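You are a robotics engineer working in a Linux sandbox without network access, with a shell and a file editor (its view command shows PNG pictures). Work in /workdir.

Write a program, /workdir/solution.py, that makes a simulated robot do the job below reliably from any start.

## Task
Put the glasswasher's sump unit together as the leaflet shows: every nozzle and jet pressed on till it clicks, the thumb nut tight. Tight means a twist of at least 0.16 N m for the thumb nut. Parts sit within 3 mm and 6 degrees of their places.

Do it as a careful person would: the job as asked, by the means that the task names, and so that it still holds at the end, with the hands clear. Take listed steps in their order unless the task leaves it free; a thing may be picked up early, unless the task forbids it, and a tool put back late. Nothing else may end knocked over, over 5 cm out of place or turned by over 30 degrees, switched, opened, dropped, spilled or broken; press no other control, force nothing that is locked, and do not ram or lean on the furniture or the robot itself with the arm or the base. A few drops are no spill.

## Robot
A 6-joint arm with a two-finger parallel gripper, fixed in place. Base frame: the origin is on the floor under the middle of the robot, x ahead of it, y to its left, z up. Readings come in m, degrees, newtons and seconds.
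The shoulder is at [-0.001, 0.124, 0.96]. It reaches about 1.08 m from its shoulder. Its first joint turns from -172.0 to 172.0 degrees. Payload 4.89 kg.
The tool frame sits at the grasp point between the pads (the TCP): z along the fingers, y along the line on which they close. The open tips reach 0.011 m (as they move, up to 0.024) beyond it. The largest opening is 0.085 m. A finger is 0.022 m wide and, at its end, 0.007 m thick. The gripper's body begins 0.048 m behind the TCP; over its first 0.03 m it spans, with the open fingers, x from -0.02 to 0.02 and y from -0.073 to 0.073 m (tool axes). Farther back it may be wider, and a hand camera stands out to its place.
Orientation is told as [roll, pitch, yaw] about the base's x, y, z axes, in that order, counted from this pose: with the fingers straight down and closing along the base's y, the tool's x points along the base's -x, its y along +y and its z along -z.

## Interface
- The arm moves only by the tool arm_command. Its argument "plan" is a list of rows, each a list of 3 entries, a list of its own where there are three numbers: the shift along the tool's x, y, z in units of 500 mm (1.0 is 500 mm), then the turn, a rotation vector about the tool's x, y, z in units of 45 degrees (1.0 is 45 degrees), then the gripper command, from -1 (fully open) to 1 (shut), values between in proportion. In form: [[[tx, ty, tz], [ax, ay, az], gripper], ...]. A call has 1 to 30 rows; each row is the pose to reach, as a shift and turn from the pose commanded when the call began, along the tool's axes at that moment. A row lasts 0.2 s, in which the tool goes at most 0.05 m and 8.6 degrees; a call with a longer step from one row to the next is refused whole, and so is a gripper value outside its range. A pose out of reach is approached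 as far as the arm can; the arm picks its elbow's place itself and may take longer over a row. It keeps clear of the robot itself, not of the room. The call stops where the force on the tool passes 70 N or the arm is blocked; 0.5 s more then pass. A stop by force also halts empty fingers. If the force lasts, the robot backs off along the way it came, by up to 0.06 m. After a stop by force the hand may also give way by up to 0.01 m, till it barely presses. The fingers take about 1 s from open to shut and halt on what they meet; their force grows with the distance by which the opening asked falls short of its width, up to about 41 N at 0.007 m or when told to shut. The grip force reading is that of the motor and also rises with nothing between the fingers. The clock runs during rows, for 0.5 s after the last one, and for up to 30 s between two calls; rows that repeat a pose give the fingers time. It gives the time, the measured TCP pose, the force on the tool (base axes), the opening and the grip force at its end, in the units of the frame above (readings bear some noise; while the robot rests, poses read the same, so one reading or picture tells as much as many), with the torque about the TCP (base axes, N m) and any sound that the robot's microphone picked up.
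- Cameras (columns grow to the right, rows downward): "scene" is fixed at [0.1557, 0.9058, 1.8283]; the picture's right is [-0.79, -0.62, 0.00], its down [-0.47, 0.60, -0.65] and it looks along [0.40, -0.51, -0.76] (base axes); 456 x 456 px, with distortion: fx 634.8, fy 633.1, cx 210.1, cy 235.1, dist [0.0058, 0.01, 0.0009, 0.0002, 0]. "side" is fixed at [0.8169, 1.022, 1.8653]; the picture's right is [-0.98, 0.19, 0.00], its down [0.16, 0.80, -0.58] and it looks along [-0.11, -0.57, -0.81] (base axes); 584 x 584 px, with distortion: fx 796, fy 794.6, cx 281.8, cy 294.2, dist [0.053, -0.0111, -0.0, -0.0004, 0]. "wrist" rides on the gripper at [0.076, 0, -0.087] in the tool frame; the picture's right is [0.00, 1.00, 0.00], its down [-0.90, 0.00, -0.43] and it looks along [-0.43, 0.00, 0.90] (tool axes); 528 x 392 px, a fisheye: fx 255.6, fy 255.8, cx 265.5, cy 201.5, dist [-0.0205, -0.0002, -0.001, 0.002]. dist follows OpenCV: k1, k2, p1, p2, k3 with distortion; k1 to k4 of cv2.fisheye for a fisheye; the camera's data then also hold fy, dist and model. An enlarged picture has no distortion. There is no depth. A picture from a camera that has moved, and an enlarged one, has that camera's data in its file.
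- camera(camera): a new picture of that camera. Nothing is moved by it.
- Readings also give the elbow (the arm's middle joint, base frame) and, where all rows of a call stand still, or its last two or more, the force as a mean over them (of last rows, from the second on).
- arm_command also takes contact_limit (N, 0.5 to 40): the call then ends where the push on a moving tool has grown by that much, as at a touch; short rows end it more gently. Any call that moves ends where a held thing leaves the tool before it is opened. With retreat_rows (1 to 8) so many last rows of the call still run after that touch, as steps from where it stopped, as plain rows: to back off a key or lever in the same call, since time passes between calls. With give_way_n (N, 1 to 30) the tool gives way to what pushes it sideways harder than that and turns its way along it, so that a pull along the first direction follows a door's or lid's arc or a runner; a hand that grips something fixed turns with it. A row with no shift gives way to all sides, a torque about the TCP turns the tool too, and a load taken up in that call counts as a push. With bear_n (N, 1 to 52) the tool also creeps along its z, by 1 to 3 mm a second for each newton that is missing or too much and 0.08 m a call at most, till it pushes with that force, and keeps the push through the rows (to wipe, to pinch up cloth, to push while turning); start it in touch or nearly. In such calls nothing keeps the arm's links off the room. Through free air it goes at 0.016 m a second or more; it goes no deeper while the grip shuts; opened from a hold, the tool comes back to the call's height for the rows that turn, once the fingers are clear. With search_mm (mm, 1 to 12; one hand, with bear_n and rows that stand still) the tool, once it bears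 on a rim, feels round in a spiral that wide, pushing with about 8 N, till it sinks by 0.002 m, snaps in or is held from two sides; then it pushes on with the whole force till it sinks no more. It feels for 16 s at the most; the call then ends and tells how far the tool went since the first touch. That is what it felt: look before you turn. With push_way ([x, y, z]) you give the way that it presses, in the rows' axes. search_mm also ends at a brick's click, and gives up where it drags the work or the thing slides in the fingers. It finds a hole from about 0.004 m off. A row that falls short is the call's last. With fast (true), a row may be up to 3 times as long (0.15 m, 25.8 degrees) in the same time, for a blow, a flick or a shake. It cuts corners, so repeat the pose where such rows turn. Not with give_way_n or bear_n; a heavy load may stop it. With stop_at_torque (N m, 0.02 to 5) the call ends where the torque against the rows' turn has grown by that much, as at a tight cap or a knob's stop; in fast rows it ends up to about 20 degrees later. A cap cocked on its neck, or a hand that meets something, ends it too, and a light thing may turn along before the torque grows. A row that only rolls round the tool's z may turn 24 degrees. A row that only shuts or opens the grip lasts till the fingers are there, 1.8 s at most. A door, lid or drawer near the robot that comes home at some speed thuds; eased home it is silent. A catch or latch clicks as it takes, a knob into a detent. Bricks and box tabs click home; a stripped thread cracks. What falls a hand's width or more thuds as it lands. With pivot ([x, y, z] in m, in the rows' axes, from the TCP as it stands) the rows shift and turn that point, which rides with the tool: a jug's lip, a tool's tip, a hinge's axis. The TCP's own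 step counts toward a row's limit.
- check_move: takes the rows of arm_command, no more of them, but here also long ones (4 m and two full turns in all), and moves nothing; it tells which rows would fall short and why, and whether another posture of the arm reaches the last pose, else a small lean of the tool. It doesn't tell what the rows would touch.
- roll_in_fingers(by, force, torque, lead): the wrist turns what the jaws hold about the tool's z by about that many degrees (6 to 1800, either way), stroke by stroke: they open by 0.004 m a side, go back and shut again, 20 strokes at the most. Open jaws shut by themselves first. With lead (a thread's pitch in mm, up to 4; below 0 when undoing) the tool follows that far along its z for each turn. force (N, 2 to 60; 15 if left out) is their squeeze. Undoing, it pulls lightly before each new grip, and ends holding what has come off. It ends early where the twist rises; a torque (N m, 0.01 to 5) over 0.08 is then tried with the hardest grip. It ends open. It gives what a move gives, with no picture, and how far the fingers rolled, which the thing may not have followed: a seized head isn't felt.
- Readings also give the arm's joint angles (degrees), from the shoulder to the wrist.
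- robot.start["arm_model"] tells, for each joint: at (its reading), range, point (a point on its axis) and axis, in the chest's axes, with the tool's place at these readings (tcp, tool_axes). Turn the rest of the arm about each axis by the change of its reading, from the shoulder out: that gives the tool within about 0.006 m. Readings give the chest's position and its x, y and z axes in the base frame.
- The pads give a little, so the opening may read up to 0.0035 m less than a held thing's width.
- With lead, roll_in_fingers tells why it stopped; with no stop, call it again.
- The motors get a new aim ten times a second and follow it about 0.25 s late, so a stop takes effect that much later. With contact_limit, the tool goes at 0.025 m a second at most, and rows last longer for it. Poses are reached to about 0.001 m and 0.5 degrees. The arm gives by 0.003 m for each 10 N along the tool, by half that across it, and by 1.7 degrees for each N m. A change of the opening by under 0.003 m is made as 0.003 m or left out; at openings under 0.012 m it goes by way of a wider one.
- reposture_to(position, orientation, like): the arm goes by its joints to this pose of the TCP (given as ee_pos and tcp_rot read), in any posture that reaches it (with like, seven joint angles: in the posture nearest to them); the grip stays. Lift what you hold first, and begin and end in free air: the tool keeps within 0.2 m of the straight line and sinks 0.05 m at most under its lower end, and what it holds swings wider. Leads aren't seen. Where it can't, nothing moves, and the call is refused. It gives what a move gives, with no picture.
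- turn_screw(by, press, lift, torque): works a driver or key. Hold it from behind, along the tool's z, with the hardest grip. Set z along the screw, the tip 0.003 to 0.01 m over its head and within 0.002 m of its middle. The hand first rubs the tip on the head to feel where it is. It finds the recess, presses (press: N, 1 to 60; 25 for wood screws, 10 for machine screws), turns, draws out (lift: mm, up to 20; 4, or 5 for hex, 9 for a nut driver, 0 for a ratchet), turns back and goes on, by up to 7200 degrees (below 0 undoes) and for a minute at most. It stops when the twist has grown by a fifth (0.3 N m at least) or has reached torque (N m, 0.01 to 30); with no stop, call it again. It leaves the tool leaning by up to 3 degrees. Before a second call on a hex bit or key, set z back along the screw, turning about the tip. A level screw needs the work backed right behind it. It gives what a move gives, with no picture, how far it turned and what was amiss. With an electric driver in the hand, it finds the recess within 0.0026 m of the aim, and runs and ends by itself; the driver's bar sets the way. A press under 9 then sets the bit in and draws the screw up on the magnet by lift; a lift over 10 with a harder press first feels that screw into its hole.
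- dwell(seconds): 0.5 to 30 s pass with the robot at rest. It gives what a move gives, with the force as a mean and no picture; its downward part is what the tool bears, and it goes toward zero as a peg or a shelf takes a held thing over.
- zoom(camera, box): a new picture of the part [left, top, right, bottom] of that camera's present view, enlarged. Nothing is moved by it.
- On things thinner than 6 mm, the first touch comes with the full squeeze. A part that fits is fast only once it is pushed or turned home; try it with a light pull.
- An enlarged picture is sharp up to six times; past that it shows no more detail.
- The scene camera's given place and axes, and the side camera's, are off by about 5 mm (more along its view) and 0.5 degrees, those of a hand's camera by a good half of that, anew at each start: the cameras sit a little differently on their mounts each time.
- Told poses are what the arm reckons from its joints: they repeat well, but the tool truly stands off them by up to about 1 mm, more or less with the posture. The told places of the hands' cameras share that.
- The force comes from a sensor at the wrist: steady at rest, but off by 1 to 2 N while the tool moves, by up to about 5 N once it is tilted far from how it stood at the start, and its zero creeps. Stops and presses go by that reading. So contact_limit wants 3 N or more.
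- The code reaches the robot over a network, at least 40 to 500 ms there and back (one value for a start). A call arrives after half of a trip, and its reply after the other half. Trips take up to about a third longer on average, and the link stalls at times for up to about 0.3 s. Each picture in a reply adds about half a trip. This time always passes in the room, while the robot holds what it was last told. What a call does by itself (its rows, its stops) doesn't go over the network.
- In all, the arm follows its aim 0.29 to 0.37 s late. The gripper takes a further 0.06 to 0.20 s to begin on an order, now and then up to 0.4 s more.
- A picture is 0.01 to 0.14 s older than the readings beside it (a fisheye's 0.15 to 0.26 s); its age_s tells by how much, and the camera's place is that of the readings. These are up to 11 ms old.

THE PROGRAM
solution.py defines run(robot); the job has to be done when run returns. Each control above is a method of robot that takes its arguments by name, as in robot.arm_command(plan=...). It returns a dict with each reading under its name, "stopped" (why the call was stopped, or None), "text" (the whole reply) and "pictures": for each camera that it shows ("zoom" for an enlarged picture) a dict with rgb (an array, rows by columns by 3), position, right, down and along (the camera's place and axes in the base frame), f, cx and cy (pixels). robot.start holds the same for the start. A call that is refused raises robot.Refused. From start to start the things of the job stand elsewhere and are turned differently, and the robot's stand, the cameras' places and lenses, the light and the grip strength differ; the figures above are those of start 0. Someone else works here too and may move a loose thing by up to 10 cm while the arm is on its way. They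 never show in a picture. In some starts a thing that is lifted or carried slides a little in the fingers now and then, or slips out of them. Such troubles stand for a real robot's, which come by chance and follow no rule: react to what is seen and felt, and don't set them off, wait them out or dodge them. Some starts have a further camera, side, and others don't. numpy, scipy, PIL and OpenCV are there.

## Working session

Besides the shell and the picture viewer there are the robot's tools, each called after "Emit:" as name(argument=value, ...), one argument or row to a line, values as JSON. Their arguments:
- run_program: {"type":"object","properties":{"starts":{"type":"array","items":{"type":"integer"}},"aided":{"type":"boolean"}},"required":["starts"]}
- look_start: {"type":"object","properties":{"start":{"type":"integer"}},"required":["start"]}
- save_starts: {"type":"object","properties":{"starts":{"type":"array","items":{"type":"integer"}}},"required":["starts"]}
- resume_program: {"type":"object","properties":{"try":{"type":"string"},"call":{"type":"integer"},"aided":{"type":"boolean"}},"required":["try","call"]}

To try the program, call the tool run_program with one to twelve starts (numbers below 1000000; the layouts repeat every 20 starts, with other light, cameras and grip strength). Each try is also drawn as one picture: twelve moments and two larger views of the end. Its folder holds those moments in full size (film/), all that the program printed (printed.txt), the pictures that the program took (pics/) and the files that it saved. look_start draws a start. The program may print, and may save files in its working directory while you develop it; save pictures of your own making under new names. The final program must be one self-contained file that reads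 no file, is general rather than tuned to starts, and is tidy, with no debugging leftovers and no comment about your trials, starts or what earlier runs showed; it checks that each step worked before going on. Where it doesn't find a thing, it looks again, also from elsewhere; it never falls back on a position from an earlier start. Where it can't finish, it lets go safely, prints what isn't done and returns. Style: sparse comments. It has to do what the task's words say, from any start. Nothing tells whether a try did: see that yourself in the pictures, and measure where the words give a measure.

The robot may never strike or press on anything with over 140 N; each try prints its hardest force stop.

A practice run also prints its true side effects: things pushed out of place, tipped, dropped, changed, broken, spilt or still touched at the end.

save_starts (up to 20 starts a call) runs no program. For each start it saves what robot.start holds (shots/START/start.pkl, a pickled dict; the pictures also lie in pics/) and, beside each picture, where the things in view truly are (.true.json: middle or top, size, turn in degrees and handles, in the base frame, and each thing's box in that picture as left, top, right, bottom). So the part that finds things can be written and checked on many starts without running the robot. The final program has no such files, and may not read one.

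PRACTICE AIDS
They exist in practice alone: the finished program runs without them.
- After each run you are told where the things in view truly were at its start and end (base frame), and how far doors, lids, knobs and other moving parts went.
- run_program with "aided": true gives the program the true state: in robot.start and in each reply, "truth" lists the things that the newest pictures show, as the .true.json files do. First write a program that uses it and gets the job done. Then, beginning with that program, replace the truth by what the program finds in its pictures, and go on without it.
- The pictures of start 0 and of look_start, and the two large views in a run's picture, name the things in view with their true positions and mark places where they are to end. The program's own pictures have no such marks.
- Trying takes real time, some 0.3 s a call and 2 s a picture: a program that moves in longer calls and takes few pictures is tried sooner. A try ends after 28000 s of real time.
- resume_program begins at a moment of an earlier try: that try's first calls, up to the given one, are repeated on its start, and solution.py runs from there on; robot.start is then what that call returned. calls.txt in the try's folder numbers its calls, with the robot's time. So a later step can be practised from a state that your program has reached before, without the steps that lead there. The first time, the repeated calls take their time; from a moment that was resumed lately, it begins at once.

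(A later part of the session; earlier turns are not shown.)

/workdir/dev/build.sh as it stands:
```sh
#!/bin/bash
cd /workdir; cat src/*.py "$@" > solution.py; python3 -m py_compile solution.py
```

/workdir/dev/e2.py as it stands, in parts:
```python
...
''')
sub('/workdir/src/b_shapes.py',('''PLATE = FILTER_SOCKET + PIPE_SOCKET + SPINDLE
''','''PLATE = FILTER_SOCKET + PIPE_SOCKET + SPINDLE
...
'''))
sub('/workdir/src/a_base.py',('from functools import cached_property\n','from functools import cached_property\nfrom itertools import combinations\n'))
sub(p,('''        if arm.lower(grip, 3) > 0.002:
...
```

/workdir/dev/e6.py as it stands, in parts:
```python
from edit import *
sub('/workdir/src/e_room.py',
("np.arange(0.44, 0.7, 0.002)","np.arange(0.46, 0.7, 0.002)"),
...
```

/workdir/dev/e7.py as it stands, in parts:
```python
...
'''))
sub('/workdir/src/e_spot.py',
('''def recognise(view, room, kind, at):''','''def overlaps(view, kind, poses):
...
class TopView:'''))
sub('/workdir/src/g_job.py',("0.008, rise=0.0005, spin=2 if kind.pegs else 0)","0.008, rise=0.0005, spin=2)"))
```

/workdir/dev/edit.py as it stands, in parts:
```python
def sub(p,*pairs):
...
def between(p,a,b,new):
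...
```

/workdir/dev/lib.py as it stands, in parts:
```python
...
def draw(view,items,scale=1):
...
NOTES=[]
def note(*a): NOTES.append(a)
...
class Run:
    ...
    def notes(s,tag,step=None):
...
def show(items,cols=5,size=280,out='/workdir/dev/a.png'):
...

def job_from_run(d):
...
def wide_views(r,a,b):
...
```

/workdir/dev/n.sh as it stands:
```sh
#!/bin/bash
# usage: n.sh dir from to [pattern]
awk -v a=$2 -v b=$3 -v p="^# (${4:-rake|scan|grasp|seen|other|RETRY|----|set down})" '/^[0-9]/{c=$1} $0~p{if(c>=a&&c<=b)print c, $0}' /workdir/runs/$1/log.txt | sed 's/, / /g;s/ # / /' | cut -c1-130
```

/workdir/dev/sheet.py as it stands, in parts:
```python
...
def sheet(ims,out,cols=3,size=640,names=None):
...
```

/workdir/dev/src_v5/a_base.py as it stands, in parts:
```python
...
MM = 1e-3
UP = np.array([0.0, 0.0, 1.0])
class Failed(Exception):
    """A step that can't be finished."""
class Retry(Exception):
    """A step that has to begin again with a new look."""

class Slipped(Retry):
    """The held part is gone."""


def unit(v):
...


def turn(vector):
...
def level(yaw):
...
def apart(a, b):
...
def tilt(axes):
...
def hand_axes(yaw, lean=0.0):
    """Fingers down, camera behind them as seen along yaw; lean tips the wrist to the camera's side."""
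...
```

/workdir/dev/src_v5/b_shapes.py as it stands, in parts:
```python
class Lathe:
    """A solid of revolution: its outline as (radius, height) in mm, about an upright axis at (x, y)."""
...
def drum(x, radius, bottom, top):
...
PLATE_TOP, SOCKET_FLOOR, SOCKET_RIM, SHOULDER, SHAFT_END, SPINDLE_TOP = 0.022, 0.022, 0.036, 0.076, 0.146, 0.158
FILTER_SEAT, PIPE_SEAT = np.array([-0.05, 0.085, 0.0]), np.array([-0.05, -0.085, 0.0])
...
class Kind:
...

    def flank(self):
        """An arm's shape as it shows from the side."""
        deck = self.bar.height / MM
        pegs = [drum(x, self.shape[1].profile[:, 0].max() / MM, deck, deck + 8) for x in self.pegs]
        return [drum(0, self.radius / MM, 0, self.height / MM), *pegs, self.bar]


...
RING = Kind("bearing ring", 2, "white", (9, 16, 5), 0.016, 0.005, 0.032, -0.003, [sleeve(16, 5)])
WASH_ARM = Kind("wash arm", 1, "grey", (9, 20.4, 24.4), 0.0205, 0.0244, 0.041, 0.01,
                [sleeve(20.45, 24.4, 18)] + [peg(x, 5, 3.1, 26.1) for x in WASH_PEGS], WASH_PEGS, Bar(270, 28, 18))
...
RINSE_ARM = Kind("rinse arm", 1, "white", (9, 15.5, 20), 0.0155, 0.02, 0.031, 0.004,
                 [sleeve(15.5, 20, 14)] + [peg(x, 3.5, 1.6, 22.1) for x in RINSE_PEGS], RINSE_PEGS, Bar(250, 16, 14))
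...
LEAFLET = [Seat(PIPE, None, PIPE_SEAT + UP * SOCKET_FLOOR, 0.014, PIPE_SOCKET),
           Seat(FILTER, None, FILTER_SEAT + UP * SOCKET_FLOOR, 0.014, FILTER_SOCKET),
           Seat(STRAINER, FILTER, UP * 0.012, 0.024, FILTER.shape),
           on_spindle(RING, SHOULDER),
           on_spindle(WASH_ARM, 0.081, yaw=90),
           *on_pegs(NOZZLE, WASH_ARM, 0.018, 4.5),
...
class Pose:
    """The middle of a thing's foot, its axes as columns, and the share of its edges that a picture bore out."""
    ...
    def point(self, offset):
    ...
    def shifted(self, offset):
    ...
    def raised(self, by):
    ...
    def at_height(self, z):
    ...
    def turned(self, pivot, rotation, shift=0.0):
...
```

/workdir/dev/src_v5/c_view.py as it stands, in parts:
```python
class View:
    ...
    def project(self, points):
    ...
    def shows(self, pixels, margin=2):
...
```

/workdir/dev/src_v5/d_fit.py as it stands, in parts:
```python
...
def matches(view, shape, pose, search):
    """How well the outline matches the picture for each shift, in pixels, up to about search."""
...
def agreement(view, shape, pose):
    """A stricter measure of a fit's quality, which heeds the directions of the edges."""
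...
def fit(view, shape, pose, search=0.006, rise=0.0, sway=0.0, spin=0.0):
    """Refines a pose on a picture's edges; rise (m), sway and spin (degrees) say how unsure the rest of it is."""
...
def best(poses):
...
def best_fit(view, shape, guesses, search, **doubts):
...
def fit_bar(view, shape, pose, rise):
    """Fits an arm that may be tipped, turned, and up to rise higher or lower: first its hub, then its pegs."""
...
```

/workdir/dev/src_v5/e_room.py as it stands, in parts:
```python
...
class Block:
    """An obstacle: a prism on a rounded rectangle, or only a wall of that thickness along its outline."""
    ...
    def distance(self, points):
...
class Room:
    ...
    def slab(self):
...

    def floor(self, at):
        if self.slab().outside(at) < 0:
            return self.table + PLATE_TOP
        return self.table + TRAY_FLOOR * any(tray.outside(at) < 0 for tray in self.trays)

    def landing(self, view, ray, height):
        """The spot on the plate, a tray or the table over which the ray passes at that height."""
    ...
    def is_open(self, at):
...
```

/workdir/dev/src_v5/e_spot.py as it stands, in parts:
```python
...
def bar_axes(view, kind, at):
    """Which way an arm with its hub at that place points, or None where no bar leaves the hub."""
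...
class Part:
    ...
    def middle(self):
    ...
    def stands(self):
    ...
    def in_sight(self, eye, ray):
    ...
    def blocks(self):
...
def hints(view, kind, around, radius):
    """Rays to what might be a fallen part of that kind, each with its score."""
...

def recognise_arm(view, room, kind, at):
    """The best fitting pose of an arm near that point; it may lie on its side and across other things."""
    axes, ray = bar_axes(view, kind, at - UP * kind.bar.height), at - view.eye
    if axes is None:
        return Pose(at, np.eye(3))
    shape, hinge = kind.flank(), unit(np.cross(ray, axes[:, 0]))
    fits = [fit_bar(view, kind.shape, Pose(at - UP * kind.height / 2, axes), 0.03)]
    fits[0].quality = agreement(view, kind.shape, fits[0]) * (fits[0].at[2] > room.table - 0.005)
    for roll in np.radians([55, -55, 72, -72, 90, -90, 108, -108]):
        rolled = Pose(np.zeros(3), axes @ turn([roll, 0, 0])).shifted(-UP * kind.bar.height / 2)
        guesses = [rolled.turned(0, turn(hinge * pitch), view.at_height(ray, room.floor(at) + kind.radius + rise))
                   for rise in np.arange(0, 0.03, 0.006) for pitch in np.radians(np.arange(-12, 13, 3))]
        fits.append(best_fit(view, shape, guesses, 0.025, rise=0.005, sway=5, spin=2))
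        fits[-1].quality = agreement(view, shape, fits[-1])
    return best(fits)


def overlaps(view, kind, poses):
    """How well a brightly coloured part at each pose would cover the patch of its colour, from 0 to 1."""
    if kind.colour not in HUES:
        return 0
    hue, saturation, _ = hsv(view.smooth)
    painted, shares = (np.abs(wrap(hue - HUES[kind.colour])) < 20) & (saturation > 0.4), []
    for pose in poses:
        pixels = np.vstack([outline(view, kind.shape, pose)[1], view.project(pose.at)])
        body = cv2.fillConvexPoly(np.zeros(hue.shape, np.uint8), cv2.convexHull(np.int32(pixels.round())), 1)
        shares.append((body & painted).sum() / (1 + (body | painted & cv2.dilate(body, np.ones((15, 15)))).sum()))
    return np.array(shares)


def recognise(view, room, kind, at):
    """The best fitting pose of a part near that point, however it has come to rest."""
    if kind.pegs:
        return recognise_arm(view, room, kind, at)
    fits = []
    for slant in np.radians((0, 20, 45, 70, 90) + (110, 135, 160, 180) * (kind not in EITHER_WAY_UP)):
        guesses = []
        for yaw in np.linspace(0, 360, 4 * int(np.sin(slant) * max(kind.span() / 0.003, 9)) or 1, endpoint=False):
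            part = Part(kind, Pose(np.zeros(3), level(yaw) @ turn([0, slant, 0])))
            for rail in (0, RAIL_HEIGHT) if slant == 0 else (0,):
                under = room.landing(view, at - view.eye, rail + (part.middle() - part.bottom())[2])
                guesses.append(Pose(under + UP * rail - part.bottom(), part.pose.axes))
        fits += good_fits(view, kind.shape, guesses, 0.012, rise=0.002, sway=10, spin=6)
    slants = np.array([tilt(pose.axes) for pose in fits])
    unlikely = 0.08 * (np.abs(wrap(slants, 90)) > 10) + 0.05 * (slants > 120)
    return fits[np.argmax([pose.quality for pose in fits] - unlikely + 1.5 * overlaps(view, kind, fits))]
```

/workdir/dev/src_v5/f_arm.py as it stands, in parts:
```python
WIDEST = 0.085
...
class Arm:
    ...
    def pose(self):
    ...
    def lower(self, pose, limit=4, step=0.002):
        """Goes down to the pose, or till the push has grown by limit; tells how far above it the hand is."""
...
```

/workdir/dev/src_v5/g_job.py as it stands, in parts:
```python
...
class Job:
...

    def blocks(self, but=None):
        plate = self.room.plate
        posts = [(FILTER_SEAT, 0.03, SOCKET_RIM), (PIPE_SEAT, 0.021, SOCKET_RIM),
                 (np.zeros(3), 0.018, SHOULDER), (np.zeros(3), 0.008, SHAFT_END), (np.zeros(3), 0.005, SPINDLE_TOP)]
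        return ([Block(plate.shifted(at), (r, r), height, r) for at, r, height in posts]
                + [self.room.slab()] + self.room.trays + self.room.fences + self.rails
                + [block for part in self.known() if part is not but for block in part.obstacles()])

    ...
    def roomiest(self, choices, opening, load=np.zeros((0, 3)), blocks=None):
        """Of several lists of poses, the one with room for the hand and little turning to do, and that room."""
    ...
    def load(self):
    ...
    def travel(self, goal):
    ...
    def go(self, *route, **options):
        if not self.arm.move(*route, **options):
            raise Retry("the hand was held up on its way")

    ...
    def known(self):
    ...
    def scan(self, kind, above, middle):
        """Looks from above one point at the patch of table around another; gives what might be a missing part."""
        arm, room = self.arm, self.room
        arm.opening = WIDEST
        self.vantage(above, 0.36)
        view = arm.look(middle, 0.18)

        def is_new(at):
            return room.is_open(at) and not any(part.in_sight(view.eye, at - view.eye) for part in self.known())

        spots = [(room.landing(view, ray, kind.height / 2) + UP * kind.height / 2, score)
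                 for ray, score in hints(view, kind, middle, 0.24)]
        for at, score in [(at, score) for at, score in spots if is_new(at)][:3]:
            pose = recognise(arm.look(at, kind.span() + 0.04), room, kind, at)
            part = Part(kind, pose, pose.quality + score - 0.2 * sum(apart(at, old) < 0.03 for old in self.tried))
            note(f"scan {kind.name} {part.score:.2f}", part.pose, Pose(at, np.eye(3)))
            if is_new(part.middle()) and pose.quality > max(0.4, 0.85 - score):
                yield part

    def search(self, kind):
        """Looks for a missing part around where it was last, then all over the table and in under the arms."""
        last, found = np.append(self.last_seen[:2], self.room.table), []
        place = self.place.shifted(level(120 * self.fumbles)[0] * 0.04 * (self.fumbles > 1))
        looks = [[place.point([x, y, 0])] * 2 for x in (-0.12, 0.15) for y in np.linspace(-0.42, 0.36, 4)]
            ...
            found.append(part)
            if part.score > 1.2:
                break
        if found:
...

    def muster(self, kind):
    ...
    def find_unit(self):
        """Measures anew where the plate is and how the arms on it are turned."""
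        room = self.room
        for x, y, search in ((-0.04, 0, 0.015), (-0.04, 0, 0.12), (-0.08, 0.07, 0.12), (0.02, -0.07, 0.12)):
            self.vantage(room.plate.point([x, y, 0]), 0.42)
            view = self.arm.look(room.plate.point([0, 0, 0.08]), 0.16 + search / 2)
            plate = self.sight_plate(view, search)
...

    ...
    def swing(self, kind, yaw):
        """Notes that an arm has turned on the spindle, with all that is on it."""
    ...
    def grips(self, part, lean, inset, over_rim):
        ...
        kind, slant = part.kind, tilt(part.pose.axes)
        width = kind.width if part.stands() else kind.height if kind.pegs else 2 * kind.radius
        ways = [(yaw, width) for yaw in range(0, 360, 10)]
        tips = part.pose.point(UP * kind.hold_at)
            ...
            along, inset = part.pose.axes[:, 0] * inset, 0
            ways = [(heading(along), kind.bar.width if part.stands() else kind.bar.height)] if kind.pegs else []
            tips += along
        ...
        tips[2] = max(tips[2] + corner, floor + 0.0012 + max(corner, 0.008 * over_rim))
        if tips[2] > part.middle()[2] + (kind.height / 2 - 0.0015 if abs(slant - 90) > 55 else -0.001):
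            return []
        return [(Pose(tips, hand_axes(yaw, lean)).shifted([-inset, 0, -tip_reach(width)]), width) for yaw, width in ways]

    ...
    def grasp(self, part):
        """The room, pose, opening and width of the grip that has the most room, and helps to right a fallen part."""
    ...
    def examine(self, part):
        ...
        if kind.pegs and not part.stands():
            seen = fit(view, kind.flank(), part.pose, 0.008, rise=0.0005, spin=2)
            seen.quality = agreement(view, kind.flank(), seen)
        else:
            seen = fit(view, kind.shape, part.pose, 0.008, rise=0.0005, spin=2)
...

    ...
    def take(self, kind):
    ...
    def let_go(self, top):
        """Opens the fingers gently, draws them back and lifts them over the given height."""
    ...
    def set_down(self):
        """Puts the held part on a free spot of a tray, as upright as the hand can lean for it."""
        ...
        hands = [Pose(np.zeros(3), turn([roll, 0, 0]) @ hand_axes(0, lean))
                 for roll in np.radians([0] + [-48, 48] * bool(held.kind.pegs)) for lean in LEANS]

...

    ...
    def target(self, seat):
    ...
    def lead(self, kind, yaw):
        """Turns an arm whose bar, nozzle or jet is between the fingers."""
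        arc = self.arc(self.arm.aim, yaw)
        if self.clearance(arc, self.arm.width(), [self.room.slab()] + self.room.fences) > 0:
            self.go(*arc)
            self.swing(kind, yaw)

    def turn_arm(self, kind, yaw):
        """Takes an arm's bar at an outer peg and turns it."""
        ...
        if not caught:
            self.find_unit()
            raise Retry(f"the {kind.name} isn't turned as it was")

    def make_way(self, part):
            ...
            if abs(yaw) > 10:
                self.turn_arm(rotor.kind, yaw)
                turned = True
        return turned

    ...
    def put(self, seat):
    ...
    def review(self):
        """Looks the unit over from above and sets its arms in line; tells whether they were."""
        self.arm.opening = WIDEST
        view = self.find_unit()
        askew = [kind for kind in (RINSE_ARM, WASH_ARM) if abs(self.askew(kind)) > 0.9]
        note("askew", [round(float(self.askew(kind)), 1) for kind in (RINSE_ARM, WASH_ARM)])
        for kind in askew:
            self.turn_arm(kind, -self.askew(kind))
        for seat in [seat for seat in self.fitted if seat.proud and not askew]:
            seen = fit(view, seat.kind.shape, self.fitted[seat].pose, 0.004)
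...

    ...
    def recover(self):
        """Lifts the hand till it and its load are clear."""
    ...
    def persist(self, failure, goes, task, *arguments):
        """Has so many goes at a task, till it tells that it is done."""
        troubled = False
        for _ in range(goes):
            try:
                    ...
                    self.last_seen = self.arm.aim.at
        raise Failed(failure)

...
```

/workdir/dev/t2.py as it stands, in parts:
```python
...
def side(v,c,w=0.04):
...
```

```bash
cd /workdir/dev && ./n.sh 047_start66 326 800 "seen|RETRY|set down|grasp|held" | cut -c1-112 | awk 'NR<=6||NR>=46' | tail -22; python3 -c "
from lib import *
r=Run('047_start66'); cs=[c for c,*_ in r.notes('seen') if 299<c<800]
print(cs)
r2=Run('047_start62'); c2=[c for c,_,_,l in r2.notes('scan') if c>400 and float(l.split()[4])>1.15][:4]; print(c2)
show([('047_start66',c,c) for c in cs[:2]+cs[-3:]+[798]]+[('047_start62',c,c) for c in c2+[789]],6,250,'/workdir/dev/b.png')"
```

```text
326 seen q=0.54 at=[686.2 334.1 730.7] d=[1.0 13.9 -34.5] r=[70.0 -12.8 -6.1]
326 RETRY the rinse arm doesn't lie as it seemed
327 grasp 10 [1.0 -0.0 29.0] 1.8
329 seen q=0.58 at=[666.8 343.2 760.2] d=[-19.3 9.1 29.6] r=[88.8 -10.8 -5.1]
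329 RETRY the rinse arm doesn't lie as it seemed
330 grasp 0 [3.0 10.0 22.0] 4.7
774 RETRY the rinse arm doesn't lie as it seemed
775 grasp 18 [2.0 0.0 31.0] 0.9
785 grasp 18 [2.0 0.0 31.0] 0.9
787 seen q=0.48 at=[687.5 334.0 728.2] d=[0.0 -0.1 0.0] r=[-0.0 0.0 0.0]
798 held q=0.74 at=[2.9 -0.5 32.6] d=[-0.5 -0.5 -0.1] r=[3.2 0.2 10.4]
[326, 329, 332, 335, 338, 341, 344, 355, 426, 491, 556, 628, 704, 771, 774, 787]
[432, 471, 490, 544]
```

View /workdir/dev/b.png

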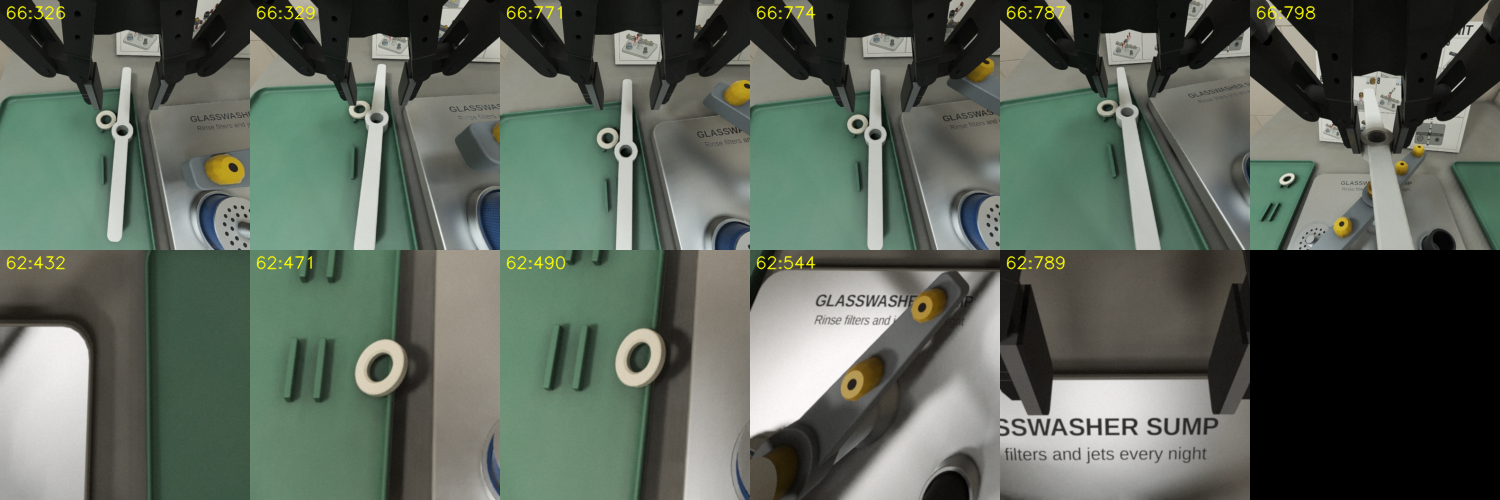

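```bash
cd /workdir/dev && ./n.sh 047_start62 405 492 "scan bearing ring 1|grasp|RETRY|seen|other" | cut -c1-118; sed -n '/^def fit_bar/,/^def find_plate/p' ../src/d_fit.py
```

```text
410 grasp
418 grasp
418 RETRY there is no room to take the bearing ring
432 scan bearing ring 1.36 q=0.93 at=[577.8 -145.3 735.9] d=[10.3 -15.4 13.6] r=[-68.2 73.3 66.0]
432 grasp
442 grasp
447 RETRY the bearing ring had to be pushed out of a cramped spot
471 scan bearing ring 1.53 q=0.80 at=[575.5 201.3 731.6] d=[-3.3 -1.8 3.4] r=[-25.8 14.8 58.3]
471 grasp
481 grasp
481 RETRY there is no room to take the bearing ring
490 scan bearing ring 1.31 q=0.80 at=[575.1 201.4 731.6] d=[-2.0 -2.7 3.4] r=[-25.6 15.0 58.2]
490 grasp
490 RETRY there is no room to take the bearing ring
def fit_bar(view, shape, pose, rise):
    """Fits an arm that may be tipped, turned, and up to rise higher or lower: first its hub, then its pegs."""
    tops = [lathe.origin + UP * lathe.profile[:, 1].max() for lathe in shape]
    pitch, yaw = np.radians(np.mgrid[-16:16:0.7, -12:12:0.3].reshape(2, -1))
    turns = turn(np.c_[0 * yaw, pitch, yaw] @ pose.axes.T)
    found = []
    for _ in range(2):
        pose = best_fit(view, shape[:1], [pose.raised(z) for z in np.linspace(-rise, rise, 7)], 0.012 + rise / 2, sway=4)
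        hub = pose.point(tops[0])
        shifts = np.arange(-rise, rise, 0.0007)[:, None] * (hub - view.eye) / (hub - view.eye)[2]
        score = 0
        for lathe, top in zip(shape[1:], pose.point(tops[1:])):
            peg_score, _ = matches(view, [lathe], pose, 0.04)
            pixels = view.project(hub + shifts[:, None] + turns @ (top - hub)) - view.project(top)
            score = score + sample(peg_score, pixels + len(peg_score) // 2)
        for k in np.argsort(-score.max(1))[:4]:
            found.append(fit(view, shape, pose.turned(hub, turns[score[k].argmax()], shifts[k]), 0, 0.003, 2, 2))
        pose = best(found)
    return pose


def dark_discs(view):
    """The middle and the radius, in pixels, of each dark round patch."""
    grey = view.smooth.max(2)
    dark = (grey < 0.38 * cv2.morphologyEx(grey, cv2.MORPH_CLOSE, np.ones((121, 121)))).astype(np.uint8)
    dark = cv2.morphologyEx(dark, cv2.MORPH_OPEN, cv2.getStructuringElement(cv2.MORPH_ELLIPSE, (11, 11)))
    for contour in cv2.findContours(dark, cv2.RETR_EXTERNAL, cv2.CHAIN_APPROX_NONE)[0]:
        middle, radius = cv2.minEnclosingCircle(contour)
        if cv2.contourArea(contour) > 0.65 * np.pi * radius ** 2:
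            yield np.array(middle), radius


def find_plate(view):
```

```bash
cd /workdir/dev && cat > e8.py <<'E'
from edit import *
sub('/workdir/src/a_base.py',
('''class Slipped(Retry):
''','''class Upset(Retry):
    """Things may have been knocked about."""


class Slipped(Upset):
'''))
sub('/workdir/src/b_shapes.py',
('''    def flank(self):
        """An arm's shape as it shows from the side."""
        deck = self.bar.height / MM
        pegs = [drum(x, self.shape[1].profile[:, 0].max() / MM, deck, deck + 8) for x in self.pegs]
        return [drum(0, self.radius / MM, 0, self.height / MM), *pegs, self.bar]
''','''    def fallen(self, slant):
        """An arm's shape as it shows when it lies on its side or on its pegs."""
        radius, height, deck = self.radius / MM, self.height / MM, self.bar.height / MM
        if slant > 145:
            return [Lathe([(8.5, 0), (8.5, height), (radius, height), (radius, 0)]), self.bar]
        pegs = [drum(x, self.shape[1].profile[:, 0].max() / MM, deck, deck + 8) for x in self.pegs]
        return [drum(0, radius, 0, height), *pegs, self.bar]
'''))
between('/workdir/src/e_spot.py','def recognise_arm','def overlaps','''def recognise_arm(view, room, kind, at):
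    """The best fitting pose of an arm near that point; it may have rolled over and lie across other things."""
    axes, ray = bar_axes(view, kind, at - UP * kind.bar.height), at - view.eye
    if axes is None:
        return Pose(at, np.eye(3))
    hinge = unit(np.cross(ray, axes[:, 0]))
    upright = fit_bar(view, kind.shape, Pose(at - UP * kind.height / 2, axes), 0.03)
    pegs = agreement(view, kind.shape[1:], upright) * (upright.at[2] > room.table - 0.005)
    upright.quality = min(agreement(view, kind.shape, upright), 1.5 * pegs)
    fits = [upright]
    for roll in (55, -55, 72, -72, 90, -90, 108, -108) + (170, -170) * bool(pegs < 0.4):
        rolled = Pose(np.zeros(3), axes @ turn([np.radians(roll), 0, 0])).shifted(-UP * kind.bar.height / 2)
        guesses = [rolled.turned(0, turn(hinge * pitch), view.at_height(ray, room.floor(at) + kind.radius + rise))
                   for rise in np.arange(0, 0.03, 0.006) for pitch in np.radians(np.arange(-12, 13, 3))]
        shape = kind.fallen(abs(roll))
        fits.append(best_fit(view, shape, guesses, 0.025, rise=0.005, sway=5, spin=2))
        fits[-1].quality = agreement(view, shape, fits[-1])
    note("arm fits", round(float(pegs), 2).__str__(), [round(float(pose.quality), 2) for pose in fits])
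    return best(fits)


def distinctness(view, shape, pose):
    """0 for an outline that would fit as well a little farther along some straight edge, else 1."""
    score = matches(view, shape, pose, 0.012)[0]
    return np.clip(2.5 * (1 - max(score[[0, -1]].max(), score[:, [0, -1]].max()) / max(score.max(), 1e-6)), 0, 1)


''')
sub('/workdir/src/e_spot.py',
('''    slants = np.array([tilt''','''    for pose in fits:
        pose.quality *= distinctness(view, kind.shape, pose) if pose.quality > 0.35 else 1
    slants = np.array([tilt'''))
sub('/workdir/src/g_job.py',
('''    def blocks(self, but=None):
        plate = self.room.plate
        posts = [(FILTER_SEAT, 0.03, SOCKET_RIM), (PIPE_SEAT, 0.021, SOCKET_RIM),
                 (np.zeros(3), 0.018, SHOULDER), (np.zeros(3), 0.008, SHAFT_END), (np.zeros(3), 0.005, SPINDLE_TOP)]
        return ([Block(plate.shifted(at), (r, r), height, r) for at, r, height in posts]
                + [self.room.slab()] + self.room.trays + self.room.fences + self.rails
''','''    def blocks(self, but=None):
        room = self.room
        return (room.posts() + [room.slab()] + room.trays + room.fences + self.rails
'''),
('''            raise Retry("the hand was held up on its way")''','''            raise Upset("the hand was held up on its way")'''),
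('''            return room.is_open(at) and not any(part.in_sight(view.eye, at - view.eye) for part in self.known())
''','''            return (room.is_open(at) and not any(part.in_sight(view.eye, at - view.eye) for part in self.known())
                    and all(post.distance(np.linspace(at, view.eye, 100)).min() > 0 for post in room.posts()))
'''),
('''        width = kind.width if part.stands() else kind.height if kind.pegs else 2 * kind.radius
''','''        flat = abs(slant - 90) > 55
        width = kind.width if part.stands() else kind.height if kind.pegs and not flat else 2 * kind.radius
'''),
("kind.bar.width if part.stands() else kind.bar.height","kind.bar.width if flat else kind.bar.height"),
('''        if tips[2] > part.middle()[2] + (kind.height / 2 - 0.0015 if abs(slant - 90) > 55 else -0.001):
''','''        tips[2] = min(tips[2], part.middle()[2] + (kind.height / 2 - 0.0015 if flat else -0.001))
        if tips[2] < floor + 0.001 + corner:
'''),
('''            seen = fit(view, kind.flank(), part.pose, 0.008, rise=0.0005, spin=2)
            seen.quality = agreement(view, kind.flank(), seen)
''','''            shape = kind.fallen(tilt(part.pose.axes))
            seen = fit(view, shape, part.pose, 0.008, rise=0.0005, spin=2)
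            seen.quality = agreement(view, shape, seen)
'''),
("[0] + [-48, 48] * bool(held.kind.pegs)","[0] + [-62, -48, 48, 62] * bool(held.kind.pegs)"),
('''        """Turns an arm whose bar, nozzle or jet is between the fingers."""''','''        """Turns an arm whose bar, nozzle or jet is between the fingers; the upper arm rides along on the lower."""'''),
('''            self.go(*arc)
            self.swing(kind, yaw)
''','''            self.go(*arc)
            for rotor in {kind, RINSE_ARM}:
                self.swing(rotor, yaw)
'''),
('''            self.find_unit()
            raise Retry(f"the {kind.name} isn't turned as it was")''','''            raise Upset(f"the {kind.name} isn't turned as it was")'''),
('''                self.turn_arm(rotor.kind, yaw)
''','''                self.turn_arm(rotor.kind, yaw)
                self.find_unit()
'''),
('''            self.find_unit()
            raise Retry(f"the seat of''','''            raise Upset(f"the seat of'''),
('''        askew = [kind for kind in (RINSE_ARM, WASH_ARM) if abs(self.askew(kind)) > 0.9]
        note("askew", [round(float(self.askew(kind)), 1) for kind in (RINSE_ARM, WASH_ARM)])
        for kind in askew:
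            self.turn_arm(kind, -self.askew(kind))
''','''        askew = False
        note("askew", [round(float(self.askew(kind)), 1) for kind in (RINSE_ARM, WASH_ARM)])
        for kind in (WASH_ARM, RINSE_ARM):
            if abs(self.askew(kind)) > 0.9:
                self.turn_arm(kind, -self.askew(kind))
                askew = True
'''),
('''        """Measures anew where the plate is and how the arms on it are turned."""
        room = self.room
''','''        """Measures anew where the plate is and how the arms on it are turned."""
        room = self.room
        if not self.arm.held:
            self.arm.opening = WIDEST
'''),
('''        self.arm.opening = WIDEST
        view = self.find_unit()
''','''        view = self.find_unit()
'''))
between('/workdir/src/g_job.py','        troubled = False\n        for _ in range(goes)','        raise Failed(failure)','''        trouble = None
        for _ in range(goes):
            try:
                if trouble and self.room:
                    self.recover()
                    if isinstance(trouble, Upset):
                        self.find_unit()
                trouble = None
                if task(*arguments):
                    return
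            except Retry as setback:
                note("RETRY", setback)
                print("Trying again:", setback)
                trouble, self.fumbles = setback, self.fumbles + 1
                if isinstance(trouble, Slipped):
                    self.last_seen = self.arm.aim.at
''')
sub('/workdir/src/e_room.py',('''    def floor(self, at):''','''    def posts(self):
        sockets = [(FILTER_SEAT, 0.03, SOCKET_RIM), (PIPE_SEAT, 0.021, SOCKET_RIM)]
        spindle = [(np.zeros(3), r, top) for r, top in ((0.018, SHOULDER), (0.008, SHAFT_END), (0.005, SPINDLE_TOP))]
        return [Block(self.plate.shifted(at), (r, r), top, r) for at, r, top in sockets + spindle]

    def floor(self, at):'''))
E
cat edit.py; python3 e8.py; cat > t.py <<'E'
from lib import *
import time
r,job=job_from_run('047_start62')
for c,cur,v,l in r.notes('scan'):
    if c>400 and float(l.split()[4])>1.15 and c<800:
        p=recognise(r.view(c),job.room,RING,(v[0]-v[1])/1000); print(c,re.search(r"q=0?(\S+)",l)[1],f"{p.quality:.2f} t{tilt(p.axes):.0f}",end='; ')
        if c==471: ring=Part(RING,p)
job.loose=[ring]; NOTES.clear(); job.grasp(ring); print(NOTES)
for d,n in (('047_start66',5),('047_start61',2),('047_start62',2),('047_start63',2),('047_start64',4),('047_start65',2),('046_start86',2),('045_start81',2)):
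    r,job=job_from_run(d)
    L=[x for x in r.notes('scan') if ' arm ' in x[3]]; L=sorted(L,key=lambda x:-float(x[3].split()[4]))[:n]
    for c,cur,v,l in L:
        kind=WASH_ARM if 'wash' in l else RINSE_ARM; NOTES.clear()
        p=recognise(r.view(c),job.room,kind,(v[0]-v[1])/1000); print(d[-2:],c,kind.name[0],re.search(r"q=0?(\S+)",l)[1],f"t{tilt(p.axes):.0f}",(p.at*1000).round(),*(NOTES[-1][1:] if NOTES else ()))
E
python3 t.py | sed 's/, / /g; s/0\././g'
```

```text
def sub(p,*pairs):
    s=open(p).read()
    for a,b in pairs:
        assert s.count(a)==1,(p,a,s.count(a))
        s=s.replace(a,b)
    open(p,'w').write(s)
def between(p,a,b,new):
    s=open(p).read(); i=s.index(a); j=s.index(b,i) if b else len(s)
    open(p,'w').write(s[:i]+new+s[j:])
432 .93 .28 t90; 471 .80 .79 t28; 490 .80 .81 t28; 544 .81 .29 t89; 641 .72 .32 t90; 768 .80 .27 t88; 769 .65 .41 t91; [('grasp' 0 [-1.0 .0 27.0] np.float64(.0020464791809189503))]
66 309 r .54 t163 [688. 335. 746.] .17 [.25 .48 .42 .49 .29 .38 .38 .31 .48 1.01 .69]
66 518 r .65 t168 [729. 327. 754.] .2 [.3 .09 .21 .34 .24 .34 .28 .25 .32 .57 .47]
66 359 r .65 t177 [688. 334. 752.] .17 [.25 .28 .21 .26 .33 .37 .48 .28 .33 1.01 .99]
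66 673 r .59 t164 [715. 326. 766.] .14 [.22 .4 .26 .32 .3 .4 .35 .35 .32 .48 .53]
66 392 r .57 t166 [715. 326. 767.] .14 [.21 .4 .22 .34 .31 .27 .3 .34 .32 .45 .52]
61 245 w 1.02 t0 [735. 484. 728.] .88 [1.02 .32 .31 .27 .24 .29 .35 .32 .3]
62 392 r .80 t0 [566. 31. 727.] .53 [.8 .24 .24 .26 .28 .34 .4 .31 .33]
63 445 r .95 t0 [613. 463. 727.] .79 [.95 .3 .23 .3 .29 .36 .45 .35 .28]
64 389 r .93 t0 [585. 42. 726.] .71 [.92 .46 .39 .33 .46 .39 .4 .52 .46]
64 171 w 1.01 t3 [564. 409. 744.] .83 [1.01 .4 .23 .38 .33 .23 .31 .35 .44]
64 157 w .46 t108 [58. 557. 747.] .0 [.0 .41 .2 .39 .28 .25 .2 .26 .46 .33 .33]
64 164 w .41 t168 [549. 556. 761.] .0 [.0 .26 .21 .25 .36 .32 .41 .22 .24 .43 .47]
65 174 w 1.01 t0 [669. 533. 726.] .84 [1.0 .24 .25 .27 .26 .3 .27 .38 .32]
65 173 w .37 t104 [692. 615. 749.] .0 [.0 .2 .16 .21 .36 .23 .25 .37 .29 .29 .35]
86 287 r .90 t0 [626. 424. 727.] .72 [.9 .29 .23 .31 .3 .43 .42 .34 .31]
81 286 r .91 t0 [734. 414. 726.] .74 [.91 .27 .27 .32 .24 .35 .34 .32 .31]
```

```bash
cd /workdir/dev && python3 - <<'E'
from edit import *
sub('/workdir/src/g_job.py',("            if part.score > 1.2:","            if part.score > (1.45 if kind.pegs else 1.2):"))
E
cat > x_flip.py <<'E'

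def _assemble(self):
    self.persist("a", 2, self.find_place); self.persist("b", 3, self.find_room)
    arm = self.arm
    def topple(kind):
        self.muster(kind)
        part = [p for p in self.loose if p.kind is kind][0]
        print(kind.name, "tilt", round(tilt(part.pose.axes)), end="; ")
        if tilt(part.pose.axes) > 145: return True
        self.take(kind)
        at = self.place.point([0, 0.33, 0.075])
        ch = []
        for roll in (-75, 75):
            for yaw in (0, 180):
                axes = self.place.axes @ level(yaw) @ turn([np.radians(roll), 0, 0]) @ hand_axes(0)
                if tilt(axes @ arm.held.pose.axes) > 60: ch.append([Pose(at, axes), Pose(at, axes).raised(0.06)])
        (home, _), room = self.roomiest(ch, arm.width() + 0.012, self.load())
        self.travel(home.raised(0.03)); self.go(home.raised(-0.01)); self.let_go(home.at[2] + 0.02)
    def right(kind):
        if not arm.held: self.take(kind)
        print("held", round(tilt(-arm.held.pose.axes)), end="; ")
        if tilt(-arm.held.pose.axes) < 35:
            self.put(next(s for s in LEAFLET if s.kind is kind)); return True
        self.set_down()
    for kind in (WASH_ARM, RINSE_ARM):
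        self.persist("topple", 6, topple, kind)
        self.persist("right", 10, right, kind)
        seat = next(s for s in LEAFLET if s.kind is kind); self.fitted[seat] = Part(kind, self.target(seat))
Job.assemble = _assemble
E
cd ..; dev/build.sh dev/x_debug.py dev/x_flip.py
```

```text
(no output)
```

Emit:
run_program(
  starts=[66,62],
)

```text
start 66: the program ran to its end; ended at 518 s after 194 calls; force stops 0; side effects: none; picture: runs/048_start66/film.png
truly, at the start (base frame, m): sump plate middle [0.621, 0.151, 0.799], turned -90.0 degrees; fine filter middle [0.725, -0.094, 0.744], turned -90.0 degrees; scrap strainer middle [0.862, -0.217, 0.74], turned -150.0 degrees; overflow pipe middle [0.719, -0.232, 0.751], turned -90.0 degrees; bearing ring middle [0.712, 0.358, 0.736], turned -90.0 degrees; wash arm middle [0.627, 0.492, 0.739], turned 180.0 degrees; spacer bush middle [0.786, 0.293, 0.728], turned -17.0 degrees; rinse arm middle [0.627, 0.424, 0.737], turned 180.0 degrees; bearing ring middle [0.637, 0.358, 0.736], turned -90.0 degrees; wash nozzle middle [0.587, -0.081, 0.734], turned -90.0 degrees; wash nozzle middle [0.44, 0.103, 0.728], turned -95.0 degrees; wash nozzle middle [0.75, -0.314, 0.728], turned 11.0 degrees; wash nozzle middle [0.433, 0.054, 0.728], turned -163.0 degrees; rinse jet middle [0.49, -0.308, 0.728], turned -54.0 degrees; rinse jet middle [0.487, -0.212, 0.734], turned -15.0 degrees; rinse jet middle [0.488, -0.154, 0.734], turned -164.0 degrees
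truly, at the end (base frame, m): sump plate middle [0.621, 0.151, 0.799], turned -90.0 degrees; fine filter middle [0.725, -0.094, 0.744], turned -90.0 degrees; scrap strainer middle [0.862, -0.217, 0.74], turned -150.0 degrees; overflow pipe middle [0.719, -0.232, 0.751], turned -90.0 degrees; bearing ring middle [0.712, 0.358, 0.736], turned -90.0 degrees; wash arm middle [0.706, 0.178, 0.762], turned 171.0 degrees; spacer bush middle [0.786, 0.293, 0.728], turned -17.0 degrees; rinse arm middle [0.625, 0.419, 0.737], turned 178.0 degrees; bearing ring middle [0.637, 0.358, 0.736], turned -90.0 degrees; wash nozzle middle [0.587, -0.081, 0.734], turned -90.0 degrees; wash nozzle middle [0.44, 0.103, 0.728], turned -95.0 degrees; wash nozzle middle [0.75, -0.314, 0.728], turned 11.0 degrees; wash nozzle middle [0.433, 0.054, 0.728], turned -163.0 degrees; rinse jet middle [0.49, -0.308, 0.728], turned -54.0 degrees; rinse jet middle [0.487, -0.212, 0.734], turned -15.0 degrees; rinse jet middle [0.488, -0.154, 0.734], turned -164.0 degrees
wash arm tilt 0; Trying again: the hand was held up on its way
wash arm tilt 78; Trying again: the wash arm isn't where it was
wash arm tilt 173; held 0; rinse arm tilt 0; Trying again: no free way
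rinse arm tilt 0; Trying again: no free way
rinse arm tilt 0; Trying again: no free way
rinse arm tilt 0; Trying again: no free way
rinse arm tilt 1; Trying again: no free way
rinse arm tilt 0; Trying again: no free way
Not done: topple.
Not fitted: overflow pipe, fine filter, scrap strainer, bearing ring, wash nozzle, wash nozzle, wash nozzle, wash nozzle, spacer bush, rinse arm, bearing ring, thumb nut, rinse jet, rinse jet, rinse jet, rinse jet

start 62: the program ran to its end; ended at 2867 s after 710 calls; force stops 0; side effects: none; picture: runs/048_start62/film.png
truly, at the start (base frame, m): sump plate middle [0.567, 0.034, 0.799], turned -90.0 degrees; fine filter middle [0.675, -0.194, 0.744], turned -90.0 degrees; scrap strainer middle [0.382, -0.293, 0.74], turned -103.0 degrees; overflow pipe middle [0.651, -0.43, 0.745], turned 73.0 degrees; bearing ring middle [0.65, 0.243, 0.736], turned -91.0 degrees; wash arm middle [0.567, 0.379, 0.739], turned 179.0 degrees; spacer bush middle [0.391, 0.006, 0.728], turned -146.0 degrees; rinse arm middle [0.566, 0.311, 0.737], turned 179.0 degrees; bearing ring middle [0.575, 0.244, 0.736], turned -91.0 degrees; wash nozzle middle [0.44, -0.183, 0.734], turned 124.0 degrees; wash nozzle middle [0.581, -0.421, 0.728], turned -37.0 degrees; wash nozzle middle [0.421, 0.064, 0.728], turned -93.0 degrees; wash nozzle middle [0.389, -0.059, 0.728], turned -23.0 degrees; rinse jet middle [0.439, -0.224, 0.734], turned -51.0 degrees; rinse jet middle [0.391, -0.128, 0.728], turned 103.0 degrees; rinse jet middle [0.489, -0.436, 0.728], turned -84.0 degrees
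truly, at the end (base frame, m): sump plate middle [0.567, 0.034, 0.799], turned -90.0 degrees; fine filter middle [0.675, -0.194, 0.744], turned -90.0 degrees; scrap strainer middle [0.382, -0.293, 0.74], turned -103.0 degrees; overflow pipe middle [0.651, -0.43, 0.745], turned 73.0 degrees; bearing ring middle [0.65, 0.243, 0.736], turned -91.0 degrees; wash arm middle [0.57, 0.317, 0.76], turned -178.0 degrees; spacer bush middle [0.391, 0.006, 0.728], turned -146.0 degrees; rinse arm middle [0.566, 0.31, 0.737], turned 179.0 degrees; bearing ring middle [0.575, 0.244, 0.736], turned -91.0 degrees; wash nozzle middle [0.44, -0.183, 0.734], turned 124.0 degrees; wash nozzle middle [0.581, -0.421, 0.728], turned -37.0 degrees; wash nozzle middle [0.421, 0.064, 0.728], turned -93.0 degrees; wash nozzle middle [0.389, -0.059, 0.728], turned -23.0 degrees; rinse jet middle [0.439, -0.224, 0.734], turned -51.0 degrees; rinse jet middle [0.391, -0.128, 0.728], turned 103.0 degrees; rinse jet middle [0.489, -0.436, 0.728], turned -84.0 degrees
wash arm tilt 0; wash arm tilt 95; Trying again: the wash arm isn't where it was
wash arm tilt 177; Trying again: the wash arm isn't where it was
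Trying again: the wash arm doesn't lie as it seemed
Trying again: the wash arm isn't where it was
Trying again: the wash arm isn't where it was
Trying again: there is no room to take the wash arm
Trying again: the wash arm isn't where it was
Trying again: the wash arm doesn't lie as it seemed
Trying again: the wash arm isn't where it was
Trying again: the wash arm isn't where it was
Trying again: the wash arm isn't where it was
Not done: right.
Not fitted: overflow pipe, fine filter, scrap strainer, bearing ring, wash arm, wash nozzle, wash nozzle, wash nozzle, wash nozzle, spacer bush, rinse arm, bearing ring, thumb nut, rinse jet, rinse jet, rinse jet, rinse jet
```

```bash
cd /workdir/dev && for d in 048_start66 048_start62; do ./n.sh $d 35 $([ $d = 048_start66 ] && echo 150 || echo 200) "scan wash arm 1.[2-9]|seen|RETRY|held|left" | cut -c1-112 | head -14; done; python3 -c "
from lib import *
I=[]
for d in ('048_start66','048_start62'):
    r=Run(d); I+=[(d,c,c) for c,*_ in list(r.notes('seen'))[1:4]]
show(I,6,250,'/workdir/dev/b.png')"
```

```text
39 RETRY the hand was held up on its way
45 scan wash arm 1.54 q=0.55 at=[646.0 569.1 735.0] d=[11.8 12.7 3.3] r=[-78.0 -1.2 -1.5]
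47 seen q=0.10 at=[636.4 578.5 735.0] d=[-9.6 9.3 -0.0] r=[-0.0 0.0 0.7]
47 RETRY the wash arm isn't where it was
51 scan wash arm 1.26 q=0.47 at=[642.2 558.4 756.0] d=[9.2 -0.4 24.2] r=[-178.1 -0.2 -7.2]
52 scan wash arm 1.34 q=0.54 at=[628.0 444.2 747.0] d=[-18.0 21.9 9.2] r=[104.4 -2.5 9.0]
59 scan wash arm 1.41 q=0.45 at=[610.7 555.3 754.1] d=[5.2 -2.8 22.3] r=[-173.1 0.0 1.1]
60 scan wash arm 1.24 q=0.42 at=[623.4 427.2 754.8] d=[17.8 3.3 17.1] r=[172.9 -2.1 -14.9]
63 scan wash arm 1.34 q=0.47 at=[704.9 165.7 763.9] d=[-1.8 -0.2 10.2] r=[-19.2 -127.9 -123.7]
68 scan wash arm 1.29 q=0.44 at=[709.6 159.2 748.1] d=[-23.8 1.2 16.3] r=[5.3 168.6 -22.8]
73 scan wash arm 1.33 q=0.46 at=[704.3 164.7 762.6] d=[-2.2 -3.9 8.8] r=[-21.9 -125.5 -125.0]
123 held q=0.29 at=[21.0 18.4 39.2] d=[21.5 18.3 6.4] r=[0.9 15.2 10.5]
127 left -1.6
132 seen q=0.82 at=[627.5 423.9 725.5] d=[-0.6 -0.1 -0.0] r=[-0.0 -0.0 -0.1]
113 seen q=0.11 at=[653.2 37.9 775.4] d=[-3.9 7.9 -0.0] r=[0.0 -0.0 0.5]
113 RETRY the wash arm isn't where it was
184 seen q=0.07 at=[765.2 -69.8 749.2] d=[3.5 -3.2 -0.0] r=[-0.0 -0.0 -0.2]
184 RETRY the wash arm isn't where it was
```

View /workdir/dev/b.png

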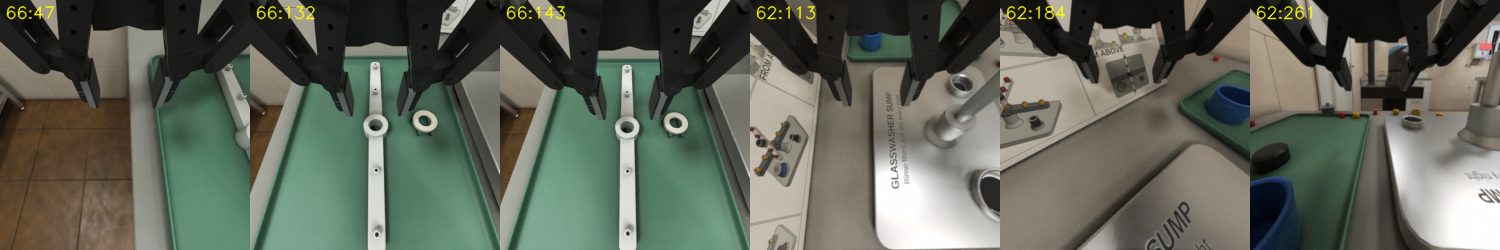

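```bash
cd /workdir/dev && python3 - <<'E'
from edit import *
sub('/workdir/src/e_spot.py',("        fits[-1].quality = agreement(view, shape, fits[-1])\n","        fits[-1].quality = agreement(view, shape, fits[-1]) * distinctness(view, shape, fits[-1])\n"))
sub('/workdir/src/g_job.py',
("for at, score in spots if is_new(at)][:3]:","for at, score in spots if (room.is_open if kind.pegs else is_new)(at)][:3]:"),
("            if is_new(part.middle()) and pose.quality > max(0.4, 0.85 - score):\n","            if is_new(part.middle()) and pose.quality > max(0.4, 0.85 - score) or kind.pegs and pose.quality > 0.6:\n"))
s=open('x_flip.py').read()
s=s.replace('''        self.muster(kind)
        part = [p for p in self.loose if p.kind is kind][0]
        print(kind.name, "tilt", round(tilt(part.pose.axes)), end="; ")
        if tilt(part.pose.axes) > 145: return True
        self.take(kind)
''','''        if not arm.held:
            self.muster(kind)
            part = [p for p in self.loose if p.kind is kind][0]
            print(kind.name, "tilt", round(tilt(part.pose.axes)), end="; ")
            if tilt(part.pose.axes) > 145: return True
            self.take(kind)
''').replace("[0, 0.33, 0.075]","[0, 0.345, 0.075]").replace("(-75, 75)","(-75, 75, -68, 68)")
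open('x_flip.py','w').write(s)
E
cat > t.py <<'E'
from lib import *
r,job=job_from_run('048_start62'); ims=[];lab=[]
at=np.array([0.57,0.317,0.75])
for c,v in wide_views(r,40,112):
    if v.shows(v.project(at),100) and len(ims)<4:
        mid=v.at_height(v.ray(np.array(v.rgb.shape[1::-1])/2),job.room.table)
        H=[(job.room.landing(v,ray,0.012)+UP*0.012,s) for ray,s in hints(v,WASH_ARM,mid,0.24)][:3]
        h=min(H,key=lambda h:apart(h[0],at)); NOTES.clear(); p=recognise(v,job.room,WASH_ARM,h[0])
        print(c,[(round(apart(a,at)*1000),round(float(s),2)) for a,s in H],round(tilt(p.axes)),(p.at*1000).round(),*NOTES[-1][1:])
        ims.append(draw(v,[(WASH_ARM.fallen(tilt(p.axes)),p)])); lab.append(str(c))
sheet(ims,'a.png',4,330,lab)
for d,cs in (('047_start66',(309,518,359,673,392)),('047_start64',(157,164)),('048_start66',(45,51,52,59,63))):
    r,job=job_from_run(d)
    for c,cur,v,l in r.notes('scan'):
        if c in cs: print(c,f"{recognise(r.view(c),job.room,WASH_ARM if 'wash' in l else RINSE_ARM,(v[0]-v[1])/1000).quality:.2f}",end='; ')
E
python3 t.py | sed 's/, / /g'
```

```text
44 [(3 0.7) (72 0.58) (108 0.56)] 1 [569. 319. 747.] 0.8 [0.94 0.07 0.26 0.12 0.01 0.13 0.03 0.32 0.11]
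49 [(13 0.67) (16 0.57) (71 0.52)] 2 [570. 318. 745.] 0.72 [0.95 0.13 0.32 0.09 0.08 0.36 0.0 0.16 0.17]
309 1.01; 359 1.01; 392 0.46; 518 0.47; 673 0.53; 157 0.16; 164 0.24; 45 0.25; 51 0.22; 52 0.56; 59 0.19; 63 0.36; 
```

View /workdir/dev/a.png

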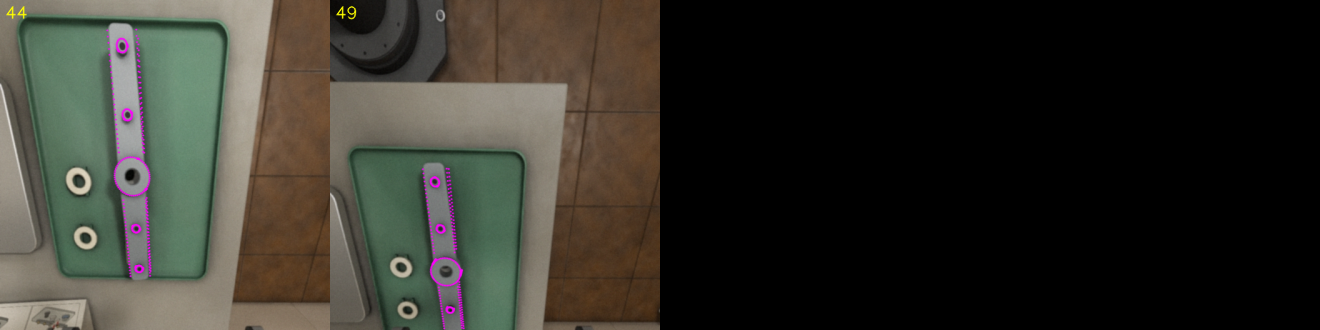

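```bash
cd /workdir/dev && python3 - <<'E'
s=open('x_flip.py').read()
i=s.index("        at = self.place.point"); j=s.index("    def right")
s=s[:i]+'''        TEST[:] = [-1, [-72, 72]]
        try: self.set_down()
        finally: TEST[:] = [1, [-62, -48, 48, 62]]
'''+s[j:]
s="\nTEST=[1,[-62,-48,48,62]]\n"+s
open('x_flip.py','w').write(s)
E
cat > flip.sh <<'E'
cd /workdir; dev/build.sh dev/x_debug.py dev/x_flip.py; sed -i 's/\[0\] + \[-62, -48, 48, 62\]/[0] + TEST[1]/; s/return tilt(axes) + 0.2/return TEST[0] * tilt(axes) + 0.2/' solution.py; grep -c "TEST\[" solution.py
E
bash flip.sh
```

```text
4
```

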